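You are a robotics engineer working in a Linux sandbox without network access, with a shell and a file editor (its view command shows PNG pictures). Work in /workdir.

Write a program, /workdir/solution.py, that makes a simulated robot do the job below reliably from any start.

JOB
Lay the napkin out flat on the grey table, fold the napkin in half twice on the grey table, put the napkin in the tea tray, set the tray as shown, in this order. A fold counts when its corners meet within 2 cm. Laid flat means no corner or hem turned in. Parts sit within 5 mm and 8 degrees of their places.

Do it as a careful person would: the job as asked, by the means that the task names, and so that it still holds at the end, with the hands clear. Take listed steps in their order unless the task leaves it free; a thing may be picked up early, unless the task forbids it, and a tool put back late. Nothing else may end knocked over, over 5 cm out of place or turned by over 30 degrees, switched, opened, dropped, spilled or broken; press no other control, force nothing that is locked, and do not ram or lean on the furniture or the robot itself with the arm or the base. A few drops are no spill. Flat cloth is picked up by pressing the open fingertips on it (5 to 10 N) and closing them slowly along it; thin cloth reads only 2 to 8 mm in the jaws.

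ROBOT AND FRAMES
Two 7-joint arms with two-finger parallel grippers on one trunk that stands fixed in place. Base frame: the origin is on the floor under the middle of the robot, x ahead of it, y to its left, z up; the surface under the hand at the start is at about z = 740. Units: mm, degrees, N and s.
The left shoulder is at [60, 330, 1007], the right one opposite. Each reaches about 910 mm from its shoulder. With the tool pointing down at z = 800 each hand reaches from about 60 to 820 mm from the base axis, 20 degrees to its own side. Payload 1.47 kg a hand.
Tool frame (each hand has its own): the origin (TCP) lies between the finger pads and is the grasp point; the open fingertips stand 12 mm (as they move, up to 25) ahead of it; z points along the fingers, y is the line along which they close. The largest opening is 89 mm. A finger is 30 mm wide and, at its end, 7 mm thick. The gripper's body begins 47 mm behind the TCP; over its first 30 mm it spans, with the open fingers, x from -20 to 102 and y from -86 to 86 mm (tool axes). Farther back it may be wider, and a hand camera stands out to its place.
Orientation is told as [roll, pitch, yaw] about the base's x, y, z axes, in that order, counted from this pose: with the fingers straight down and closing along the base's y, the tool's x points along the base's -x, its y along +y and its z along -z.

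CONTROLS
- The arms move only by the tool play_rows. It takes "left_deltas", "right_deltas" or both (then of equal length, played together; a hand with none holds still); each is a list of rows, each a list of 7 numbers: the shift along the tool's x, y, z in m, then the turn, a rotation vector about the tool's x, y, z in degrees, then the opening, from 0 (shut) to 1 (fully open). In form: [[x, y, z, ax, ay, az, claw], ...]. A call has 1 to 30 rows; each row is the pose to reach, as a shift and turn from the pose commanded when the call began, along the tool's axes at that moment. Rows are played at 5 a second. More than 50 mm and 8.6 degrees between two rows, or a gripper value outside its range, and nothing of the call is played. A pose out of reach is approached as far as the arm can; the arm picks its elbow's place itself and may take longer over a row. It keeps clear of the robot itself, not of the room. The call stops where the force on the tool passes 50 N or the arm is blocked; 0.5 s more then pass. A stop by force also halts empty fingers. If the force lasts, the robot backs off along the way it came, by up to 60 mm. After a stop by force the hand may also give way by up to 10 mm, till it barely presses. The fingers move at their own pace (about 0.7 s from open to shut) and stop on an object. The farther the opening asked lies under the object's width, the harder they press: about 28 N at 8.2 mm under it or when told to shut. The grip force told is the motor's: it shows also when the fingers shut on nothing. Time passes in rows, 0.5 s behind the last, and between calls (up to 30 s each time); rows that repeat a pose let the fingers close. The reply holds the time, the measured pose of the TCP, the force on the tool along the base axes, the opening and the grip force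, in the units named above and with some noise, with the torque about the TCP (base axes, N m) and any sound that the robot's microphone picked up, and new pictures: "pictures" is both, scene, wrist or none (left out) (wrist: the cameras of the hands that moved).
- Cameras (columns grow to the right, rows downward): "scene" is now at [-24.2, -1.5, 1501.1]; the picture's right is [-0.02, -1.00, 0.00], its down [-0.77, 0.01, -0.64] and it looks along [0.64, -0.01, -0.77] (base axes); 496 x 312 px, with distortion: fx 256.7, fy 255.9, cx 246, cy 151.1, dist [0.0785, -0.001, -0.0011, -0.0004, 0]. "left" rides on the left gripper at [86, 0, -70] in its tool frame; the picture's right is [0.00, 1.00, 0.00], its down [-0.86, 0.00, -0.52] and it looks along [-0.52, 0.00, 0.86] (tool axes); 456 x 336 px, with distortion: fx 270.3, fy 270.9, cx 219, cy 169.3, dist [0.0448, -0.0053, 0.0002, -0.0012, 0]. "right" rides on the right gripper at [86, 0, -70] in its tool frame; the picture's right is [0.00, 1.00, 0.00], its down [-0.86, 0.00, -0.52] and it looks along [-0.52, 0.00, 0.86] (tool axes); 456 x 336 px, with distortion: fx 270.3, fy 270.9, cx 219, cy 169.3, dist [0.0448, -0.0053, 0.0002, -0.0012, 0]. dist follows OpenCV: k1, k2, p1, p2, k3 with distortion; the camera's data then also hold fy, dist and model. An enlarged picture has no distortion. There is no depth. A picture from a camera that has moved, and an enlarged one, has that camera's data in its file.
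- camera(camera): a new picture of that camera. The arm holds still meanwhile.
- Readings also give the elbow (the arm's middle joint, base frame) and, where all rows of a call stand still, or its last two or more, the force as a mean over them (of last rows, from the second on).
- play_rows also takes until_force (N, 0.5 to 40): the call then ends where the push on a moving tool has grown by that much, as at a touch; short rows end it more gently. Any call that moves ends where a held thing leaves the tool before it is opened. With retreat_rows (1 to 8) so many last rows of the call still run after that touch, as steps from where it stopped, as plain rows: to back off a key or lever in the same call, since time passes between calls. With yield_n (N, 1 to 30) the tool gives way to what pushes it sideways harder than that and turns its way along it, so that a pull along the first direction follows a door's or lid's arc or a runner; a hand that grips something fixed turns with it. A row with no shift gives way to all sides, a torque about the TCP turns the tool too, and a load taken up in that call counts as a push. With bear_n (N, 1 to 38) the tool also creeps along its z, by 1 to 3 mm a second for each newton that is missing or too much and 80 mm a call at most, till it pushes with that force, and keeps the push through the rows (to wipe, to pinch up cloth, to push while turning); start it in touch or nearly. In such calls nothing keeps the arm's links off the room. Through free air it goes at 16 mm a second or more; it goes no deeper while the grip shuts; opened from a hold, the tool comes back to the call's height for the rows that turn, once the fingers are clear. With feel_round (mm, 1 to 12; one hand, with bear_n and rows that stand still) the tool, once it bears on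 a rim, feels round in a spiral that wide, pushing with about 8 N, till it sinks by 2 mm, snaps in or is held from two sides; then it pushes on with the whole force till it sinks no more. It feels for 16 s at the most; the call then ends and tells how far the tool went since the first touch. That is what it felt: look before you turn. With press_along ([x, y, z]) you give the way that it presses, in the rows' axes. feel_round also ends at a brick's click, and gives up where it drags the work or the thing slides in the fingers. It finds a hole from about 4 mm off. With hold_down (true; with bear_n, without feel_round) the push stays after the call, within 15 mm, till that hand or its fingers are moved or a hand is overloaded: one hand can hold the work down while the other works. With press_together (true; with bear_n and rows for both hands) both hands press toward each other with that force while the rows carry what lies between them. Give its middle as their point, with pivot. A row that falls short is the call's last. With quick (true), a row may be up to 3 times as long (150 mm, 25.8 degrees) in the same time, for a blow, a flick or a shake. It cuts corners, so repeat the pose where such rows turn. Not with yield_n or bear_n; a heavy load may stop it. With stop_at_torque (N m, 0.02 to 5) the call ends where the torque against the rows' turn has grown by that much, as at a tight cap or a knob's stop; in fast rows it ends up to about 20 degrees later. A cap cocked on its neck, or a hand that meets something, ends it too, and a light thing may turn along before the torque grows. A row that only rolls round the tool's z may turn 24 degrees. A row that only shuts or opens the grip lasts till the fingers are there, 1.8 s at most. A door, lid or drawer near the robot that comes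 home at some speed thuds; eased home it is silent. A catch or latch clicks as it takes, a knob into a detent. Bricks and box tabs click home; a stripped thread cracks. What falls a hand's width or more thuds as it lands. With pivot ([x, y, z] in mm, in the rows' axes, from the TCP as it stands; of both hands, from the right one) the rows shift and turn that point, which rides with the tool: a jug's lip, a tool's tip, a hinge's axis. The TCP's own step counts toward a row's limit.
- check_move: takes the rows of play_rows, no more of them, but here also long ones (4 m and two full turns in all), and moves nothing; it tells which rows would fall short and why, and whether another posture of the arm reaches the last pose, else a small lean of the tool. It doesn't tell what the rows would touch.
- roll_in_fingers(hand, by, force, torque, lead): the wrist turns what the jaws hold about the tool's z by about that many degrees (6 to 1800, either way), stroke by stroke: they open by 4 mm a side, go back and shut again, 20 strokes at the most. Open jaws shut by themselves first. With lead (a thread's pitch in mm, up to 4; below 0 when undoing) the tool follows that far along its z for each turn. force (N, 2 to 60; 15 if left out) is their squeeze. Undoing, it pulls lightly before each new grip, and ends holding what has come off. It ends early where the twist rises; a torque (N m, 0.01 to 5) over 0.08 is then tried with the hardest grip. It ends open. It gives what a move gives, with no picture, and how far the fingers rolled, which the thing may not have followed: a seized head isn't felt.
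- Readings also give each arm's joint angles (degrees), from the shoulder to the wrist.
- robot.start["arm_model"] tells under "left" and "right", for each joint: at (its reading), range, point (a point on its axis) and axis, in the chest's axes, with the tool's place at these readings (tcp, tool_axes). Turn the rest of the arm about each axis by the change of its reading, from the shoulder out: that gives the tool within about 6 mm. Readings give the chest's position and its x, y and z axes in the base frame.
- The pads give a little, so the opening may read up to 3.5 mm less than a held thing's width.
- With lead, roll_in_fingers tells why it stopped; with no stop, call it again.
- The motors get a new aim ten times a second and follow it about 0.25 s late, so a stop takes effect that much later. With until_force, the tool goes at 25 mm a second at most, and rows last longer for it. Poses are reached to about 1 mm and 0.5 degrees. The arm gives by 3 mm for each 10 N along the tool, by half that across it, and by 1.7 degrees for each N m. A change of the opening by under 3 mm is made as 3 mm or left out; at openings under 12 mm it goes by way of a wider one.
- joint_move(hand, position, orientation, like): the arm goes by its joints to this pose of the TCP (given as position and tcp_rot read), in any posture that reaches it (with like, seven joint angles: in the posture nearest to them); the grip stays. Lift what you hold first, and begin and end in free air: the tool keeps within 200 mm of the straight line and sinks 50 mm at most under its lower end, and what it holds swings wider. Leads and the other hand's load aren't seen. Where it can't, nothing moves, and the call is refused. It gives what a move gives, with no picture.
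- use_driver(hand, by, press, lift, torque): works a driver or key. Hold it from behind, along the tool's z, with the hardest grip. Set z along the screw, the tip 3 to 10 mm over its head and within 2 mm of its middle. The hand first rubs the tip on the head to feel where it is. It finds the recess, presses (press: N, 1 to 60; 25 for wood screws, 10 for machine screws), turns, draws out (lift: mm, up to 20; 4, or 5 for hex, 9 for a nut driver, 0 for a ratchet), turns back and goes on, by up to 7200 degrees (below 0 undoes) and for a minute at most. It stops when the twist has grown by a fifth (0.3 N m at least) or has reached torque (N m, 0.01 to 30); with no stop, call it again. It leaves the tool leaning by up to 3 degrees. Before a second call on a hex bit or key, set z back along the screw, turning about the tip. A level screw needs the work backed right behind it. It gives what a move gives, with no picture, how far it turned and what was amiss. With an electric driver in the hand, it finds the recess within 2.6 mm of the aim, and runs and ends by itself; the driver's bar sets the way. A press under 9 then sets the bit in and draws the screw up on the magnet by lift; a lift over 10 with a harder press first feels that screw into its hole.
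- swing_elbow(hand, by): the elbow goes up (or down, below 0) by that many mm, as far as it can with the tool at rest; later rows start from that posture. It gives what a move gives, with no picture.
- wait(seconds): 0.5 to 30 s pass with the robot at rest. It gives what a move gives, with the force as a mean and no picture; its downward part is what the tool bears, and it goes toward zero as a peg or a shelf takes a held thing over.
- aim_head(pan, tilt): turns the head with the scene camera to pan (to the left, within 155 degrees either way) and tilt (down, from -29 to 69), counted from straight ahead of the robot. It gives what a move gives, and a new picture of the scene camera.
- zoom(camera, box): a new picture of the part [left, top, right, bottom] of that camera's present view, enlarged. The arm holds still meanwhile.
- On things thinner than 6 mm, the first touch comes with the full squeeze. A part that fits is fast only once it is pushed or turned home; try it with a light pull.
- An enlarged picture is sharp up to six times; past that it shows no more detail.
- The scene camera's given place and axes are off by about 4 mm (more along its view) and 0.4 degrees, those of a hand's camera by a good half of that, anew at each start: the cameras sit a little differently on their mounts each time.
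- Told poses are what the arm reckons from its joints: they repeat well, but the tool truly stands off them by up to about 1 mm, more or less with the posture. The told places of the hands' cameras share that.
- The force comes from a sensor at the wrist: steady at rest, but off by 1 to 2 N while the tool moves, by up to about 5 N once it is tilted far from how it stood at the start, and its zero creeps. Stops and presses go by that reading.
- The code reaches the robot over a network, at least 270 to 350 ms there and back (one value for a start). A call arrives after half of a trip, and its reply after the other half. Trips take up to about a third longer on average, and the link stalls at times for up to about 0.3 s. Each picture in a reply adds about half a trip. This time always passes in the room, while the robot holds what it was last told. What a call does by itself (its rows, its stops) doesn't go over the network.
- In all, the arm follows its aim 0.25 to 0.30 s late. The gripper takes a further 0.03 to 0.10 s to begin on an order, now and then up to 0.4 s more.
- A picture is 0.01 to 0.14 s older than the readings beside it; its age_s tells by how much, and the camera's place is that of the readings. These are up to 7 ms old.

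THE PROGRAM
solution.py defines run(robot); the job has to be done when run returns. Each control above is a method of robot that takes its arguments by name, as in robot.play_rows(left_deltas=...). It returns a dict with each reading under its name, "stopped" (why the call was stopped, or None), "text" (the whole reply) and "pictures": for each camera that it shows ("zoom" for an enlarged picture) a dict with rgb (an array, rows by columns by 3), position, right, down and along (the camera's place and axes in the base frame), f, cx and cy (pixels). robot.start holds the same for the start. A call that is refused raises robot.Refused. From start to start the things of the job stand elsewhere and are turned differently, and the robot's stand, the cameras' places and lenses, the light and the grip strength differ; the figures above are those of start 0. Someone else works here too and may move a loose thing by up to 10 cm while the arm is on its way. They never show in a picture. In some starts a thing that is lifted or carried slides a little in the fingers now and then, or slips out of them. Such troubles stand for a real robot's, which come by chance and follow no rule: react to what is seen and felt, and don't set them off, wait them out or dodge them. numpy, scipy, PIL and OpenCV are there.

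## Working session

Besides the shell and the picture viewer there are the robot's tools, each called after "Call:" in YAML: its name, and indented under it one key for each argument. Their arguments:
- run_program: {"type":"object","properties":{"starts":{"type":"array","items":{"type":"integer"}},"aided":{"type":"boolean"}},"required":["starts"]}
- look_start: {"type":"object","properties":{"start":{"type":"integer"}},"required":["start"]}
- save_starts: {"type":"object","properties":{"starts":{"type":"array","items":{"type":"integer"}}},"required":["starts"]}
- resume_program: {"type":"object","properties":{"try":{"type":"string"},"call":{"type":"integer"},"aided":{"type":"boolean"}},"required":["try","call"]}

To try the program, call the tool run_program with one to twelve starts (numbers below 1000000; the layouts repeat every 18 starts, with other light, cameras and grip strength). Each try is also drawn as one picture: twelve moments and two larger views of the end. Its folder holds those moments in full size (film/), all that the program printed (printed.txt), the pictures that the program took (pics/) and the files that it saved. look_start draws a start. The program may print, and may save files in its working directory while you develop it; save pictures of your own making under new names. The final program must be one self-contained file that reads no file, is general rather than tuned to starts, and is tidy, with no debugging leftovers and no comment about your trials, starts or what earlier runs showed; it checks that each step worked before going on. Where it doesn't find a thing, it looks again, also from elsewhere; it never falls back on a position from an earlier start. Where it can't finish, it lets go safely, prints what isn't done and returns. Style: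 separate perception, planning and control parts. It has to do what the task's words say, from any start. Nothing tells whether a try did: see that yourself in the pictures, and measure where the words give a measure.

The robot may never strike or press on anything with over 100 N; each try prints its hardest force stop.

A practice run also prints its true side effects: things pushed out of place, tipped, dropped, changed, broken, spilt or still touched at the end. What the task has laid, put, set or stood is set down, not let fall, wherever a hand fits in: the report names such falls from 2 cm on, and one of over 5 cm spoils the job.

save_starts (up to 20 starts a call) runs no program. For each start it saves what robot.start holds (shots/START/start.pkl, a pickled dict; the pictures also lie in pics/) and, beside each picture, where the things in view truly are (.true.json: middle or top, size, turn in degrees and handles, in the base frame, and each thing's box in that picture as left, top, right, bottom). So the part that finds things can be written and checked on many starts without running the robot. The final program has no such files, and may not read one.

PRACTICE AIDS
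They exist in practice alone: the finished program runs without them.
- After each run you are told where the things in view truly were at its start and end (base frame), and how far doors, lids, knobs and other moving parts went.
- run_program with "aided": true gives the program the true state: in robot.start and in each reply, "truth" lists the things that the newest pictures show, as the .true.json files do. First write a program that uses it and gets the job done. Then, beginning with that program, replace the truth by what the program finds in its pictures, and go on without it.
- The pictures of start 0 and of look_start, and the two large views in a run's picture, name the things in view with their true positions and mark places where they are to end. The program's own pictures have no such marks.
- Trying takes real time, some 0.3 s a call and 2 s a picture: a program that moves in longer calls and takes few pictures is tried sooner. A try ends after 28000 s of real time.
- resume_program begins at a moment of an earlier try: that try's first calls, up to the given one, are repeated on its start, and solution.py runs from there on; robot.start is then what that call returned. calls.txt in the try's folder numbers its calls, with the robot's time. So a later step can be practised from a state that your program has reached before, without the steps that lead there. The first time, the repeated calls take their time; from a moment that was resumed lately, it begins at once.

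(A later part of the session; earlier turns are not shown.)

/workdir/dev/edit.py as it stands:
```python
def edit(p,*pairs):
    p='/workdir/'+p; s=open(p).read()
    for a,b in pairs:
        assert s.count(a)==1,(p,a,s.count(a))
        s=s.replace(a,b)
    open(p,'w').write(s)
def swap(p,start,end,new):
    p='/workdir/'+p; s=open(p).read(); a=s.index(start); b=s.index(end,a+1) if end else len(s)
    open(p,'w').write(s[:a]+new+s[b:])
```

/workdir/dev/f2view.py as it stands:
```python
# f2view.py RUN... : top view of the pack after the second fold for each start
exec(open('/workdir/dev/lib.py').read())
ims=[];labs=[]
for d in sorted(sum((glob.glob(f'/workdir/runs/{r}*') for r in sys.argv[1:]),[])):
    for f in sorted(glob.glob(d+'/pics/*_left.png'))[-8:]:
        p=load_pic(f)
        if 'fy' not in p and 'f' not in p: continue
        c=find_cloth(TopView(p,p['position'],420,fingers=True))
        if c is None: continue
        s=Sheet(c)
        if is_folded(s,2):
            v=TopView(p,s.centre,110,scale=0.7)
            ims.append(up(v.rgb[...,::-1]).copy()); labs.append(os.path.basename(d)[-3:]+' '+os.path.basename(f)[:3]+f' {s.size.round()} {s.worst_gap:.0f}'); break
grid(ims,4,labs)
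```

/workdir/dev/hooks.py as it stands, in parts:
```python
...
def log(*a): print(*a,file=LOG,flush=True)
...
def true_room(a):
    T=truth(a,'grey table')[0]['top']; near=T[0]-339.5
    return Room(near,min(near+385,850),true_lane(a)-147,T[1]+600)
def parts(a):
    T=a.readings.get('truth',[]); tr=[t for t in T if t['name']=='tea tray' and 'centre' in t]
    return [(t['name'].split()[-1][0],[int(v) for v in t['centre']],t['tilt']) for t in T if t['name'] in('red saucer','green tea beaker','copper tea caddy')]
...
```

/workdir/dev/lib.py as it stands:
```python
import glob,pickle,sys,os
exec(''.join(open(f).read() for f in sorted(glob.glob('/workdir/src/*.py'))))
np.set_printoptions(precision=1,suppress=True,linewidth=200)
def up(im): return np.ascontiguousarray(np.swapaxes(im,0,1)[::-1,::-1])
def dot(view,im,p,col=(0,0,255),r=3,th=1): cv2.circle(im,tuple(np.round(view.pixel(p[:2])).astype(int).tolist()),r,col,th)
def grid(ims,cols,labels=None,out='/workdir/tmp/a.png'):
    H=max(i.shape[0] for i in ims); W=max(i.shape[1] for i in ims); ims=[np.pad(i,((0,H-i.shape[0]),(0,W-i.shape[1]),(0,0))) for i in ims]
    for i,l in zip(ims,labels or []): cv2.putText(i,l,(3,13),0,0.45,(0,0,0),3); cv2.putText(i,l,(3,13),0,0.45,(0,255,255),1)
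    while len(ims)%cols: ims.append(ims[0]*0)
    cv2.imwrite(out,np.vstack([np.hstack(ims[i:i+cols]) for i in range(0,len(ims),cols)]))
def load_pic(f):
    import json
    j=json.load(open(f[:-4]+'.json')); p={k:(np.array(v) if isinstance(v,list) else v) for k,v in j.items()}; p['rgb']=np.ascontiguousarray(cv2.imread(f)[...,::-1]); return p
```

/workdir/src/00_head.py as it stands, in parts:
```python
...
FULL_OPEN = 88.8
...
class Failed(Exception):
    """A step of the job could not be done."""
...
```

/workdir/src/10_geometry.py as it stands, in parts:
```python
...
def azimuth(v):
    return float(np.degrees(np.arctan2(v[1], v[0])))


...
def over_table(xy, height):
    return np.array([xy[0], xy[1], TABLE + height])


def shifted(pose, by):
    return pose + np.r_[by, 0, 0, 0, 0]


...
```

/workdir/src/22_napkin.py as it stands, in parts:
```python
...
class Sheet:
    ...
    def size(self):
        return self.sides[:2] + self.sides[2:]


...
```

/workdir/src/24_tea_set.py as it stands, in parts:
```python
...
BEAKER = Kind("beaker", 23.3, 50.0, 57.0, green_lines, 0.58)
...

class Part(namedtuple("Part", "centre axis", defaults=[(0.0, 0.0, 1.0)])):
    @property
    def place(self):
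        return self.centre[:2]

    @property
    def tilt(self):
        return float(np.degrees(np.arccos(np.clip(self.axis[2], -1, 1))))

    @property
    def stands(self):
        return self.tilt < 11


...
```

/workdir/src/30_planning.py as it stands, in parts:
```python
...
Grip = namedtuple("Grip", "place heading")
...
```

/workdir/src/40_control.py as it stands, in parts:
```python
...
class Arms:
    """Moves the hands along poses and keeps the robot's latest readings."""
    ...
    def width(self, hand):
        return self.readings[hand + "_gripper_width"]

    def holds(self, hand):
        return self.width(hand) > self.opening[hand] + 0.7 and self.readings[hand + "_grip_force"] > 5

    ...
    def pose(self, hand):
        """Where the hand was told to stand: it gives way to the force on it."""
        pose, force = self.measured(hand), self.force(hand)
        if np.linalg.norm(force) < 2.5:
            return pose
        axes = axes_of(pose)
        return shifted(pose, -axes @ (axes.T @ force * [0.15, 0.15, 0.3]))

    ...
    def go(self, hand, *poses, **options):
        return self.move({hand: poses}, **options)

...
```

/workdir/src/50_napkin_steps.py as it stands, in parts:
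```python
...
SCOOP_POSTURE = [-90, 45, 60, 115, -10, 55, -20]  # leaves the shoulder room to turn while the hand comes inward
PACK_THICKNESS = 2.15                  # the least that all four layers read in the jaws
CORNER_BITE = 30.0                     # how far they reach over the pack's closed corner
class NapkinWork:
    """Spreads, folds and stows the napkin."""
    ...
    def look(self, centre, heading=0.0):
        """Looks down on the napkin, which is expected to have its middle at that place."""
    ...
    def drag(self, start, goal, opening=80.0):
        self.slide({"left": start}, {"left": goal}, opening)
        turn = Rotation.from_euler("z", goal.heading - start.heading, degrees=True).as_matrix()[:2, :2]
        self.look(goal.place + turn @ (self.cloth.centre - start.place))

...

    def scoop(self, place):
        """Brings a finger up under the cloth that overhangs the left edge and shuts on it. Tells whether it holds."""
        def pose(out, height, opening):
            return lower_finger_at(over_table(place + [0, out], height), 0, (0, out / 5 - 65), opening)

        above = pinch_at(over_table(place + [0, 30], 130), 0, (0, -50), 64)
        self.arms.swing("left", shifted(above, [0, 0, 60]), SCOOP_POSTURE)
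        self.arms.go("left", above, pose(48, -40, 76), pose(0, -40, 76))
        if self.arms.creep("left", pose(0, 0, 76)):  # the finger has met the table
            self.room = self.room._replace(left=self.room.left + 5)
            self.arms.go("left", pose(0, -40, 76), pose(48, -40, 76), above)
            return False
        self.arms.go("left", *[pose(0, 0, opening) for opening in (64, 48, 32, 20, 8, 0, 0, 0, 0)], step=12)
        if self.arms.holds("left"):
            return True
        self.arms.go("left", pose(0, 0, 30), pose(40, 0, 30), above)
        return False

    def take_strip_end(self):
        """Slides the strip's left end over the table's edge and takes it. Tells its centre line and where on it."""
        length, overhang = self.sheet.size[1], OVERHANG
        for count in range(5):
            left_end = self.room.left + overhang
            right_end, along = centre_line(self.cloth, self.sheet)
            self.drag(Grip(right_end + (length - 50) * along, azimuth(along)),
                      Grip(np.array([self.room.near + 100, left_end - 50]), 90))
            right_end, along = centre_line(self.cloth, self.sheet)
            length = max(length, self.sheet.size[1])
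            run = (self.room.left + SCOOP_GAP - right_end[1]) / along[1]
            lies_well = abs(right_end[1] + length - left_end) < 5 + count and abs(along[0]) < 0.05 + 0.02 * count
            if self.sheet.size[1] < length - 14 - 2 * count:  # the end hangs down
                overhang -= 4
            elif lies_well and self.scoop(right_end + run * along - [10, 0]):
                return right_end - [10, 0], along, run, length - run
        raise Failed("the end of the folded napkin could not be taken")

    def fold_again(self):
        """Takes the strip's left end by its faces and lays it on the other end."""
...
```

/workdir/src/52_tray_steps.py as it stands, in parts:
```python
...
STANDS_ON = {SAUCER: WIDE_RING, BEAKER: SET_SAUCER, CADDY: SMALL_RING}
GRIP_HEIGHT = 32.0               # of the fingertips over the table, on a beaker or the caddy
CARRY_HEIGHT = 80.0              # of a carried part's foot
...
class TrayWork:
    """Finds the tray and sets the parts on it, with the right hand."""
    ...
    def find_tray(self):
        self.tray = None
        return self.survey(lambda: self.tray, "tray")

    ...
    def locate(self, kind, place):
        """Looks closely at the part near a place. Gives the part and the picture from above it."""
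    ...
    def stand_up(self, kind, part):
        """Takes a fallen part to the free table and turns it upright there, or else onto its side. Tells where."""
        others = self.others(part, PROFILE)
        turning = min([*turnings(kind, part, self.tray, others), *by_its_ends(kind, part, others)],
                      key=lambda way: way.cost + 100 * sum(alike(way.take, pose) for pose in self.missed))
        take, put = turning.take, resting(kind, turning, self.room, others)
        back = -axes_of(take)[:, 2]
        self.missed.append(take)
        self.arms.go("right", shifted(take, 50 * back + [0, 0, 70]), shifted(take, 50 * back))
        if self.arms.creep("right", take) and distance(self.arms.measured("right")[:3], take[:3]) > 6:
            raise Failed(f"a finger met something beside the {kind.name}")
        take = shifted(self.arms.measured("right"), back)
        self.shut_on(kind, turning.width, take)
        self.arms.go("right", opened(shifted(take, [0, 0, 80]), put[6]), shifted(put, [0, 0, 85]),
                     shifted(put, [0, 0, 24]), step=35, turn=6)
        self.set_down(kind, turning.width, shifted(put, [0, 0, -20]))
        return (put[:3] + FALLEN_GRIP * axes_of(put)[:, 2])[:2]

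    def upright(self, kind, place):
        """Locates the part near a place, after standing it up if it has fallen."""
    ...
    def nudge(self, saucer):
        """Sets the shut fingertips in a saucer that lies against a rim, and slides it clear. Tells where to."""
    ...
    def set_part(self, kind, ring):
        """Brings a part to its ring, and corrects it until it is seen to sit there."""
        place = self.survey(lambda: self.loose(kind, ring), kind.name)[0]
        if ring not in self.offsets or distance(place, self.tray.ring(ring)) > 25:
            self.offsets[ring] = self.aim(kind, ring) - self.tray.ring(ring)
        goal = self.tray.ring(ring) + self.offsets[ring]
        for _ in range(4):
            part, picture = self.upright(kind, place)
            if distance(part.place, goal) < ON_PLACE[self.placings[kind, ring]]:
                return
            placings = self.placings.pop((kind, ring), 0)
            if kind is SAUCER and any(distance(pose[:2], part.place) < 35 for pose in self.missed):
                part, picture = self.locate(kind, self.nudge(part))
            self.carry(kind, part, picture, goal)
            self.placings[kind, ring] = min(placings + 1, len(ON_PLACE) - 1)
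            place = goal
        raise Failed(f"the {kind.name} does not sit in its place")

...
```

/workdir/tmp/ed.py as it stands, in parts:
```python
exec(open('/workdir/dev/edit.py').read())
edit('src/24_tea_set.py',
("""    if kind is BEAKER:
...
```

```bash
cd /workdir && cat dev/e_fold2.py dev/e_all.py dev/mk.sh dev/final.sh dev/edit.py; ls dev; grep -n camera runs/091_start389/calls.txt | sed -n 28,52p | tr '\n' ';'
```

```text
def wrapm(cls,name,post):
    f=getattr(cls,name)
    def g(s,*a,**k):
        try: return f(s,*a,**k)
        finally: post(s)
    setattr(cls,name,g)
def flat(s): C=tc(s.arms); log('FLAT',s.arms.n,np.round(np.linalg.norm(C-np.roll(C,-1,0),axis=1)),C[:,2]-740)
wrapm(NapkinWork,'flatten',flat)
wrapm(NapkinWork,'fold_once',lambda s:gaps(s.arms,'1'))
wrapm(NapkinWork,'fold_again',lambda s:gaps(s.arms,'2'))
wrapm(NapkinWork,'carry_over',lambda s:log('HANG',(tc(s.arms)-s.arms.pose('right')[:3]+[0,0,25]).astype(int).tolist(),s.arms.width('right')))
def st(s):
    gaps(s.arms,'3'); import shutil; shutil.copy(sorted(__import__('glob').glob('pic_*.pkl'))[-1],f'look_{s.arms.n:03d}.pkl')
wrapm(NapkinWork,'settle',st)
_init=Arms.__init__
def init(s,r):
    global ARMS; ARMS=s; _init(s,r)
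Arms.__init__=init
_print=print
def print(*a,**k):
    if 'file' not in k: _print('PRINT',getattr(ARMS,'n',0),*a,file=LOG,flush=True)
    _print(*a,**k)

@guarded
def run(robot):
    a=Arms(robot); w=NapkinWork(a); w.room=true_room(a)._replace(left=411.5); w.look(np.array([404.,287.]))
    right_end,along=centre_line(w.cloth,w.sheet); run=(w.room.left+SCOOP_GAP-right_end[1])/along[1]
    def take(): 
        w.scoop(right_end+run*along-[10,0]); return right_end-[10,0],along,run,292-run
    w.take_strip_end=take; w.fold_again()
def wrapm(cls,name,post):
    f=getattr(cls,name)
    def g(s,*a,**k):
        try: return f(s,*a,**k)
        finally: post(s)
    setattr(cls,name,g)
def flat(s): C=tc(s.arms); log('FLAT',s.arms.n,np.round(np.linalg.norm(C-np.roll(C,-1,0),axis=1)),C[:,2]-740)
wrapm(NapkinWork,'flatten',flat)
wrapm(NapkinWork,'fold_once',lambda s:gaps(s.arms,'1'))
wrapm(NapkinWork,'fold_again',lambda s:gaps(s.arms,'2'))
wrapm(NapkinWork,'carry_over',lambda s:log('HANG',(tc(s.arms)-s.arms.pose('right')[:3]+[0,0,25]).astype(int).tolist(),s.arms.width('right')))
def st(s):
    gaps(s.arms,'3'); import shutil; shutil.copy(sorted(__import__('glob').glob('pic_*.pkl'))[-1],f'look_{s.arms.n:03d}.pkl')
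wrapm(NapkinWork,'settle',st)
_init=Arms.__init__
def init(s,r):
    global ARMS; ARMS=s; _init(s,r)
Arms.__init__=init
_print=print
def print(*a,**k):
    if 'file' not in k: _print('PRINT',getattr(ARMS,'n',0),*a,file=LOG,flush=True)
    _print(*a,**k)
run=guarded(run)
#!/bin/bash
cd /workdir; cat src/*.py dev/hooks.py dev/e1.py > solution.py; python3 -m py_compile solution.py; date
#!/bin/bash
cd /workdir; cat src/*.py | python3 -c "import sys; sys.stdout.write(sys.stdin.read().rstrip()+'\n')" > solution.py; python3 -m py_compile solution.py; wc -l solution.py; awk 'length>120{print NR": "$0}' solution.py; date
def edit(p,*pairs):
    p='/workdir/'+p; s=open(p).read()
    for a,b in pairs:
        assert s.count(a)==1,(p,a,s.count(a))
        s=s.replace(a,b)
    open(p,'w').write(s)
def swap(p,start,end,new):
    p='/workdir/'+p; s=open(p).read(); a=s.index(start); b=s.index(end,a+1) if end else len(s)
    open(p,'w').write(s[:a]+new+s[b:])
at.py
base.py
carries.py
drops.sh
e030.py
e1.py
e_all.py
e_alldrop.py
e_drop.py
e_f1.py
e_fold2.py
e_full.py
e_nodrop.py
e_peek.py
e_pinch.py
e_shake.py
e_tray.py
edit.py
ends.py
f2view.py
final.sh
heaps.py
hooks.py
ik.py
last.sh
lib.py
logs.sh
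looks.py
m.sh
margins.py
mk.sh
mont.py
moved.py
napk.py
opens.sh
pics.py
r.sh
raw.py
stripnum.py
stripview.py
sum.sh
trials.py
zooms.py
130:130 312.8 s camera;136:136 325.2 s camera;150:150 370.1 s camera;156:156 387.6 s camera;158:158 390.1 s camera;160:160 394.4 s camera;162:162 399.2 s camera;164:164 402.3 s camera;166:166 404.4 s camera;168:168 407.9 s camera;170:170 410.8 s camera;175:175 426.2 s camera;181:181 436.9 s camera;183:183 439.6 s camera;185:185 442.9 s camera;187:187 446.2 s camera;192:192 464.4 s camera;198:198 475.4 s camera;203:203 488.9 s camera;209:209 499.4 s camera;211:211 502.0 s camera;213:213 505.7 s camera;215:215 509.4 s camera;220:220 524.3 s camera;226:226 534.4 s camera;
```

```bash
cd /workdir && python3 - <<'EOF'
exec(open('dev/edit.py').read())
edit('src/50_napkin_steps.py',
("""        for count in range(5):
            left_end""","""        for count in range(6):
            left_end"""),
("""            lies_well = abs(right_end[1] + length - left_end) < 5 + count and abs(along[0]) < 0.05 + 0.02 * count
            if self.sheet.size[1] < length - 14 - 2 * count:  # the end hangs down
                overhang -= 4
""","""            short, sag = left_end - right_end[1] - length, length - self.sheet.size[1]
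            lies_well = short < max(5, sag) + count and abs(along[0]) < 0.05 + 0.02 * count
            if sag > 13 + count:  # the end hangs down; cloth can't be pushed, so it is drawn back by its other end
                overhang -= 4
                self.drag(*(Grip(right_end + inset * along, azimuth(along)) for inset in (50, 15)))
"""))
edit('src/24_tea_set.py',("defaults=[(0.0, 0.0, 1.0)]","defaults=[np.array([0.0, 0.0, 1.0])]"))
edit('src/52_tray_steps.py',
("""                part, picture = self.locate(kind, self.nudge(part))
""","""                part, picture = self.locate(kind, self.nudge(part))
            elif kind is BEAKER and placings:  # it may sit tilted in its saucer, and would stay so in the fingers
                part, picture = self.upright(kind, self.stand_up(kind, Part(over_table(part.place, SET_BEAKER))))
"""),
("""GRIP_HEIGHT = 32.0 ""","""SET_BEAKER = 39.0                # height of a beaker's middle on its saucer
GRIP_HEIGHT = 32.0 """),
('"""Takes a fallen part to the free table and turns it upright there, or else onto its side. Tells where."""','"""Takes a part to the free table and rests it upright there, or else on its side. Tells where."""'))
EOF
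cat > dev/e_fold2.py <<'EOF'
exec_src=None
EOF
sed '$d' dev/e_all.py > dev/e_base.py
cat dev/e_base.py > dev/e1.py; cat >> dev/e1.py <<'EOF'
@guarded
def run(robot):
    a=Arms(robot); w=NapkinWork(a); w.room=true_room(a); w.look(np.array([460.,283.])); w.sheet.sides[1]+=10
    w.measure_left_edge=lambda:None; w.room=w.room._replace(left=w.room.left+2); log(w.room)
    w.fold_again()
EOF
cp dev/e1.py dev/e_fold2.py; bash dev/mk.sh
```

```text
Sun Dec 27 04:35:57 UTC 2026
```

Call:
resume_program:
  try: "091_start379"
  call: 114
  aided: true

```text
start 379: the program ran to its end; ended at 352 s after 42 calls; force stops 0; side effects: none; picture: runs/092_start379/film.png
truly, at the start (base frame, mm): napkin middle [562.0, 254.0, 758.0], its own corners [[488.0, 256.0, 741.0], [553.0, 337.0, 747.0], [694.0, 296.0, 741.0], [535.0, 155.0, 741.0]], 33% lying open; grey table top [700.0, -185.0, 740.0], turned 90.0 degrees; tea tray top [642.0, -423.0, 745.0], turned -92.0 degrees; tea tray middle [644.0, -373.0, 749.0], turned -92.0 degrees; red saucer middle [444.0, -207.0, 756.0], turned -89.0 degrees; green tea beaker middle [446.0, -354.0, 774.0], turned -89.0 degrees; red saucer middle [445.0, -282.0, 756.0], turned -89.0 degrees; green tea beaker middle [447.0, -422.0, 774.0], turned -89.0 degrees; copper tea caddy middle [456.0, -545.0, 774.0], turned 178.0 degrees; cup board middle [446.0, -346.0, 744.0], turned -89.0 degrees
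truly, at the end (base frame, mm): napkin middle [453.0, 210.0, 743.0], its own corners [[382.0, 136.0, 742.0], [386.0, 136.0, 745.0], [384.0, 147.0, 741.0], [382.0, 140.0, 741.0]], 26% lying open; grey table top [700.0, -185.0, 740.0], turned 90.0 degrees; tea tray top [642.0, -423.0, 745.0], turned -92.0 degrees; tea tray middle [644.0, -373.0, 749.0], turned -92.0 degrees; red saucer middle [444.0, -207.0, 756.0], turned -89.0 degrees; green tea beaker middle [446.0, -354.0, 774.0], turned -89.0 degrees; red saucer middle [445.0, -282.0, 756.0], turned -89.0 degrees; green tea beaker middle [447.0, -422.0, 774.0], turned -89.0 degrees; copper tea caddy middle [456.0, -545.0, 774.0], turned 178.0 degrees; cup board middle [446.0, -346.0, 744.0], turned -89.0 degrees
```

```bash
cd /workdir && cut -c1-200 runs/092_start379/log.txt; cat > dev/e_seat.py <<'EOF'
@guarded
def run(robot):
    a=Arms(robot); t=TrayWork(a,true_room(a)); a.go('right',shifted(a.pose('right'),[0,0,30])); t.find_tray()
    t.placings[BEAKER,1]=1
    t.set_part(BEAKER,1); log(parts(a))
EOF
cat dev/e_base.py dev/e_seat.py > dev/e1.py; bash dev/mk.sh
```

```text
look n 2 t 263.2 [[386, 437, -12], [389, 430, -24], [385, 149, 1], [384, 144, 8]] 0.5 748.0 w 88.7 88.7
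sheet [459.2 282.8] [143.5 280.3] -0.7 3.8 3.9 True 2
Room(near=360.5, far=745.5, right=-77, left=417.0)
look n 8 t 274.8 [[382, 440, -17], [385, 432, -27], [384, 155, 1], [383, 150, 8]] 0.49 748.0 w 88.7 88.7
sheet [457.7 284.2] [143.4 270. ] -0.6 8.9 2.0 True 2
look n 14 t 287.3 [[383, 413, 1], [385, 417, 1], [384, 121, 1], [383, 116, 8]] 0.52 748.0 w 88.7 88.7
sheet [457.6 263.2] [143.5 297.4] -0.2 4.1 2.1 True 2
look n 20 t 299.5 [[384, 438, -14], [387, 431, -26], [383, 152, 1], [382, 146, 8]] 0.49 748.0 w 88.7 88.7
sheet [458.4 282.7] [143.7 275.2] -0.7 6.9 3.8 True 2
look n 26 t 311.9 [[384, 409, 1], [386, 413, 1], [384, 118, 1], [383, 112, 8]] 0.52 748.0 w 88.7 88.7
sheet [458.3 259.9] [143.5 297.9] -0.4 4.8 3.0 True 2
look n 32 t 324.0 [[383, 436, -10], [386, 432, -22], [384, 147, 1], [383, 142, 8]] 0.5 748.0 w 88.7 88.7
sheet [458.5 282.2] [144.  282.2] -0.3 4.3 3.5 True 2
scoop True n 37 t 338.1 [[383, 439, 5], [391, 442, -9], [384, 147, 1], [383, 142, 8]] 0.51 751.0 w 10.4 88.7
look n 42 t 351.5 [[382, 136, 2], [386, 136, 5], [384, 147, 1], [382, 140, 1]] 0.26 756.0 w 88.7 88.7
sheet [458.5 207.7] [147.6 148. ] -0.4 4.6 4.3 True 0
GAPS2 11.9 [[-2, -11, 1], [2, -11, 4], [0, 0, 0], [-2, -7, 0]]
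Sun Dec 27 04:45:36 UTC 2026
```

Call:
resume_program:
  try: "091_start389"
  call: 226
  aided: true

```text
start 389: the program ran to its end; ended at 593 s after 29 calls; force stops 0; side effects: none; picture: runs/093_start389/film.png
truly, at the start (base frame, mm): napkin middle [587.0, 320.0, 757.0], its own corners [[526.0, 352.0, 740.0], [611.0, 405.0, 748.0], [722.0, 299.0, 741.0], [541.0, 239.0, 743.0]], 35% lying open; grey table top [700.0, -135.0, 740.0], turned 90.0 degrees; tea tray top [645.0, -408.0, 745.0], turned -95.0 degrees; tea tray middle [649.0, -358.0, 749.0], turned -95.0 degrees; red saucer middle [524.0, -80.0, 747.0], turned 177.0 degrees; green tea beaker middle [442.0, -318.0, 774.0], turned -90.0 degrees; red saucer middle [442.0, -246.0, 756.0], turned -90.0 degrees; green tea beaker middle [442.0, -386.0, 774.0], turned -90.0 degrees; copper tea caddy middle [442.0, -454.0, 779.0], turned -90.0 degrees; cup board middle [442.0, -310.0, 744.0], turned -90.0 degrees
truly, at the end (base frame, mm): napkin middle [640.0, -395.0, 747.0], its own corners [[702.0, -473.0, 748.0], [703.0, -465.0, 746.0], [707.0, -470.0, 749.0], [704.0, -473.0, 749.0]], 27% lying open; grey table top [700.0, -135.0, 740.0], turned 90.0 degrees; tea tray top [645.0, -408.0, 745.0], turned -95.0 degrees; tea tray middle [649.0, -358.0, 749.0], turned -95.0 degrees; red saucer middle [729.0, -257.0, 752.0], turned 144.0 degrees; green tea beaker middle [729.0, -257.0, 779.0], turned -161.0 degrees; red saucer middle [584.0, -244.0, 752.0], turned 166.0 degrees; green tea beaker middle [443.0, -386.0, 774.0], turned -90.0 degrees; copper tea caddy middle [442.0, -454.0, 779.0], turned -90.0 degrees; cup board middle [443.0, -310.0, 744.0], turned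 -90.0 degrees; tea tray leaflet middle [913.0, -36.0, 873.0], turned -92.0 degrees
```

```bash
cd /workdir && cut -c1-200 runs/093_start389/log.txt | tail -12; for f in runs/0[6-9]*/log.txt; do awk -v f=$f '/^scoop/{s=s" "$2":"$(NF-1)} /^GAPS[23]/{s=s" "$1"="$2} END{if(s~/GAPS2/)print f,s}' $f; done | sed 's/runs.//; s/.log.txt//'
```

```text
survey n 3 t 538.2 Tray(centre=array([ 644.3, -357.6]), row=np.float64(-4.813477023846076)) w 88.4
survey n 5 t 540.3 [array([ 730.8, -259. ]), array([ 442. , -386.2])] w 88.4
locate n 9 t 546.2 beaker [ 732.1 -259.9] 0 w 88.4
stand_up n 16 t 567.8 beaker  w 56.0
locate n 18 t 569.3 beaker [534.9  35. ] 0 w 88.8
pick n 21 t 578.1 beaker 31.7 w 48.0
carry n 27 t 590.4 beaker None w 56.0
locate n 29 t 592.5 beaker [ 727.3 -258.7] 0 w 88.8
set_part n 29 t 592.5 beaker  w 88.8
[('s', [729, -257, 752], 0), ('b', [729, -257, 779], 0), ('s', [584, -244, 752], 0), ('b', [443, -386, 774], 0), ('c', [442, -454, 779], 0)]
073_start254  True:1.8 GAPS2=[160.6
073_start255  True:2.3 GAPS2=7.7 True:3.7 GAPS3=10.1
073_start256  True:2.4 GAPS2=7.5 True:4.1 GAPS3=8.3 GAPS3=7.7
073_start257  True:2.5 GAPS2=8.6 True:3.6 GAPS3=12.4 GAPS3=12.4
073_start258  True:2.4 GAPS2=5.7 True:3.5 GAPS3=13.3 GAPS3=13.3
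073_start259  True:2.8 GAPS2=6.2 True:4.0 GAPS3=9.1 GAPS3=9.1
073_start260  True:2.3 GAPS2=11.2 True:4.1 GAPS3=8.2 GAPS3=8.2
073_start261  True:2.1 GAPS2=10.8 True:3.9 GAPS3=9.8 GAPS3=9.8
073_start262  True:2.8 GAPS2=9.4 True:4.0 GAPS3=10.8 GAPS3=10.8
073_start263  True:2.2 GAPS2=6.5 True:3.7 GAPS3=5.5 GAPS3=6.8
073_start264  True:2.6 GAPS2=6.8 True:3.8 GAPS3=10.7 GAPS3=10.7
073_start265  True:2.3 GAPS2=9.7 True:4.0 GAPS3=8.4 GAPS3=8.4
074_start254  True:3.1 GAPS2=10.3
077_start279  True:2.4 GAPS2=11.1 True:4.1 GAPS3=9.3 GAPS3=9.3
077_start280  True:2.0 GAPS2=8.1 True:3.7 GAPS3=15.0 GAPS3=15.0
077_start281  True:2.4 GAPS2=8.8 True:3.7 GAPS3=7.8 GAPS3=7.8
077_start282  True:2.5 GAPS2=5.4 True:3.6 GAPS3=11.8 GAPS3=11.8
077_start283  True:2.5 GAPS2=13.4 True:3.5 GAPS3=7.9 GAPS3=7.9
077_start288  True:2.3 GAPS2=5.8 True:3.6 GAPS3=13.1 GAPS3=13.1
077_start293  True:2.5 GAPS2=11.4 True:4.0 GAPS3=13.9 GAPS3=13.9
077_start296  True:2.4 GAPS2=9.4 True:3.6 GAPS3=7.6 GAPS3=7.6
077_start301  True:2.4 GAPS2=10.2 True:3.7 GAPS3=8.8 GAPS3=8.8
077_start306  True:3.6 GAPS2=14.0 True:3.2 GAPS3=15.6 GAPS3=15.6
077_start314  True:2.3 GAPS2=11.4 True:3.5 GAPS3=9.5 GAPS3=9.5
077_start332  True:2.4 GAPS2=12.2 True:3.5 GAPS3=8.1 GAPS3=8.1
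089_start351  True:2.3 GAPS2=7.1 True:3.6 GAPS3=10.5 GAPS3=9.5
089_start361  True:2.7 GAPS2=7.3 True:3.4 GAPS3=11.4 GAPS3=11.4
089_start362  True:10.0 GAPS2=9.1 True:4.0 GAPS3=9.9 GAPS3=9.1
089_start363  True:2.5 GAPS2=6.2 True:4.0 GAPS3=8.1 GAPS3=8.1
089_start364  True:2.7 GAPS2=6.2 True:3.9 GAPS3=9.1 GAPS3=9.1
089_start365  True:2.4 GAPS2=9.3 True:3.5 GAPS3=9.3 GAPS3=9.3
089_start366  GAPS2=[9.4
089_start367  True:2.7 GAPS2=11.6 True:4.3 GAPS3=10.1 GAPS3=9.9
089_start368  True:2.4 GAPS2=11.4 True:3.1 GAPS3=9.2 GAPS3=9.2
089_start370  True:2.0 GAPS2=14.2 True:4.1 GAPS3=11.0 GAPS3=11.0
089_start371  True:2.0 GAPS2=4.6 True:4.0 GAPS3=7.5 GAPS3=7.5
089_start373  True:2.0 GAPS2=8.7 True:3.6 GAPS3=10.8 GAPS3=10.8
090_start366  False:64.5 True:2.4 GAPS2=8.6 True:4.1
092_start379  True:10.4 GAPS2=11.9
```

```bash
cd /workdir && python3 dev/f2view.py 092_ 089_start362 077_start306 074_start254 089_start370 077_start283; grep -B3 -A3 "w 10.0" runs/089_start362/log.txt | cut -c1-170
```

```text
sheet [405.3 286.6] [146.5 294.1] -1.5 3.5 1.5 True 2
look n 100 t 225.7 [[336, 439, -9], [338, 430, -24], [331, 150, 1], [332, 145, 1]] 0.5 746.0 w 88.8 88.4
sheet [406.5 288.6] [146.8 288.3] -0.8 3.7 2.0 True 2
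scoop True n 104 t 237.4 [[337, 440, 9], [345, 444, -9], [330, 150, 1], [332, 145, 1]] 0.5 753.0 w 10.0 88.4
look n 109 t 250.9 [[331, 144, 2], [333, 143, 6], [330, 150, 1], [331, 144, 1]] 0.26 755.0 w 88.8 88.4
sheet [406.6 216.3] [152.  151.7] -0.3 3.5 3.6 True 0
GAPS2 9.1 [[1, -6, 1], [3, -7, 5], [0, 0, 0], [1, -6, 0]]
```

View /workdir/tmp/a.png

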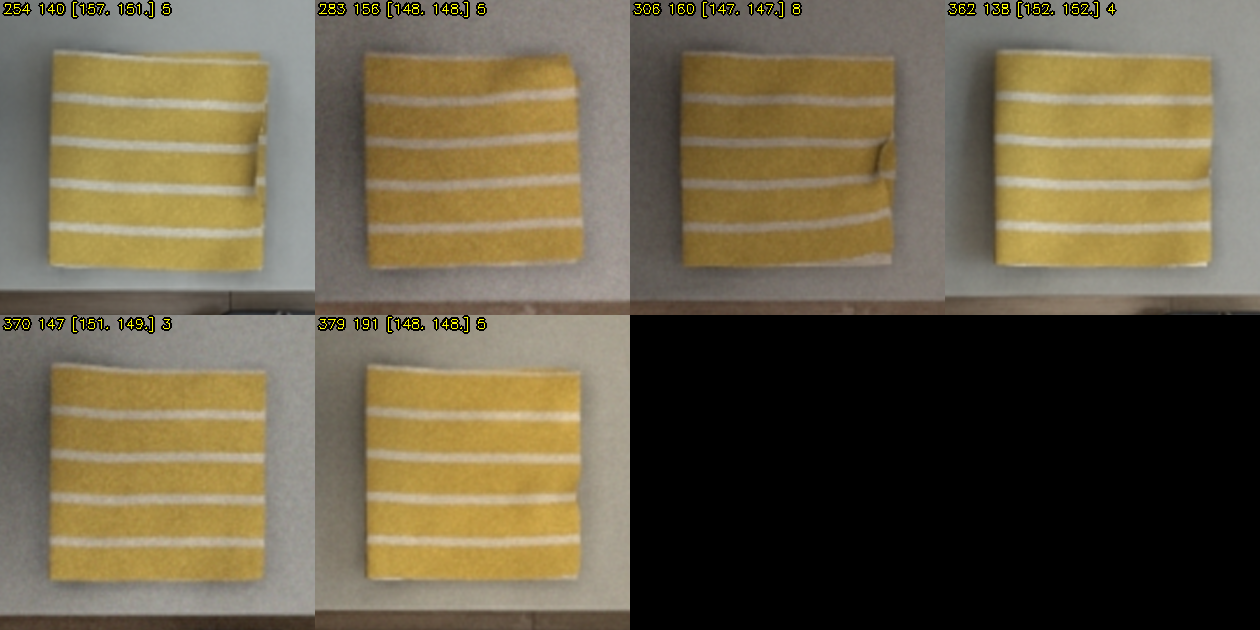

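```bash
cd /workdir && python3 - <<'EOF'
exec(open('dev/edit.py').read())
edit('src/50_napkin_steps.py',
("""    def scoop(self, place):
""","""    def scoop(self, place, thickest=FULL_OPEN):
"""),
("""        if self.arms.holds("left"):
            return True
""","""        if self.arms.holds("left") and self.arms.width("left") < thickest:
            return True
"""),
("""PACK_THICKNESS = 2.15 ""","""STRIP_THICKNESS = 3.0                  # the most that two layers read in the jaws if no hem is tucked under
PACK_THICKNESS = 2.15 """))
swap('src/50_napkin_steps.py',"            short, sag =","        raise Failed(\"the end of the folded","""            short, sag = left_end - right_end[1] - length, length - self.sheet.size[1]
            if sag < 13 + count:
                if short > max(5, sag) + count or abs(along[0]) > 0.05 + 0.02 * count:
                    continue
                if self.scoop(right_end + run * along - [10, 0], STRIP_THICKNESS if count < 3 else FULL_OPEN):
                    return right_end - [10, 0], along, run, length - run
            overhang -= 3  # the end hangs down; cloth can't be pushed, so it is drawn back by its other end
            self.drag(*(Grip(right_end + inset * along, azimuth(along)) for inset in (50, 15)))
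""")
EOF
sed -n '/def take_strip_end/,/def fold_again/p' src/50_napkin_steps.py; bash dev/final.sh; cat dev/ends.py | head -30
```

```text
    def take_strip_end(self):
        """Slides the strip's left end over the table's edge and takes it. Tells its centre line and where on it."""
        length, overhang = self.sheet.size[1], OVERHANG
        for count in range(6):
            left_end = self.room.left + overhang
            right_end, along = centre_line(self.cloth, self.sheet)
            self.drag(Grip(right_end + (length - 50) * along, azimuth(along)),
                      Grip(np.array([self.room.near + 100, left_end - 50]), 90))
            right_end, along = centre_line(self.cloth, self.sheet)
            length = max(length, self.sheet.size[1])
            run = (self.room.left + SCOOP_GAP - right_end[1]) / along[1]
            short, sag = left_end - right_end[1] - length, length - self.sheet.size[1]
            if sag < 13 + count:
                if short > max(5, sag) + count or abs(along[0]) > 0.05 + 0.02 * count:
                    continue
                if self.scoop(right_end + run * along - [10, 0], STRIP_THICKNESS if count < 3 else FULL_OPEN):
                    return right_end - [10, 0], along, run, length - run
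            overhang -= 3  # the end hangs down; cloth can't be pushed, so it is drawn back by its other end
            self.drag(*(Grip(right_end + inset * along, azimuth(along)) for inset in (50, 15)))
        raise Failed("the end of the folded napkin could not be taken")

    def fold_again(self):
1763 solution.py
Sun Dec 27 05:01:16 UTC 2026
exec(open('/workdir/dev/lib.py').read())
ims=[];L=[]
for d in [d for a in sys.argv[3:] for d in sorted(glob.glob(f'/workdir/runs/{a}*'))]:
    if 'GAPS3' not in open(d+'/log.txt').read(): continue
    f=sorted(glob.glob(d+'/look_*.pkl'))[-1]; D=pickle.load(open(f,'rb')); T=[t for t in D['truth'] if t['name']=='napkin'][0]
    v=TopView(D['pic'],T['centre'],112,float(sys.argv[2]),748); im=up(v.rgb[:,:,::-1].copy())
    for k,q in enumerate(T['own_corners']):
        u=(len(im)-1-v.pixel(q[:2])[::-1]).round().astype(int).tolist(); cv2.circle(im,u,2,(0,0,255),1); cv2.putText(im,f'{k}',(u[0]+3,u[1]),0,0.35,(255,0,0),1)
    ims.append(im); L.append(d[14:17]+':'+d.split('start')[-1])
grid(ims,int(sys.argv[1]),L)
```

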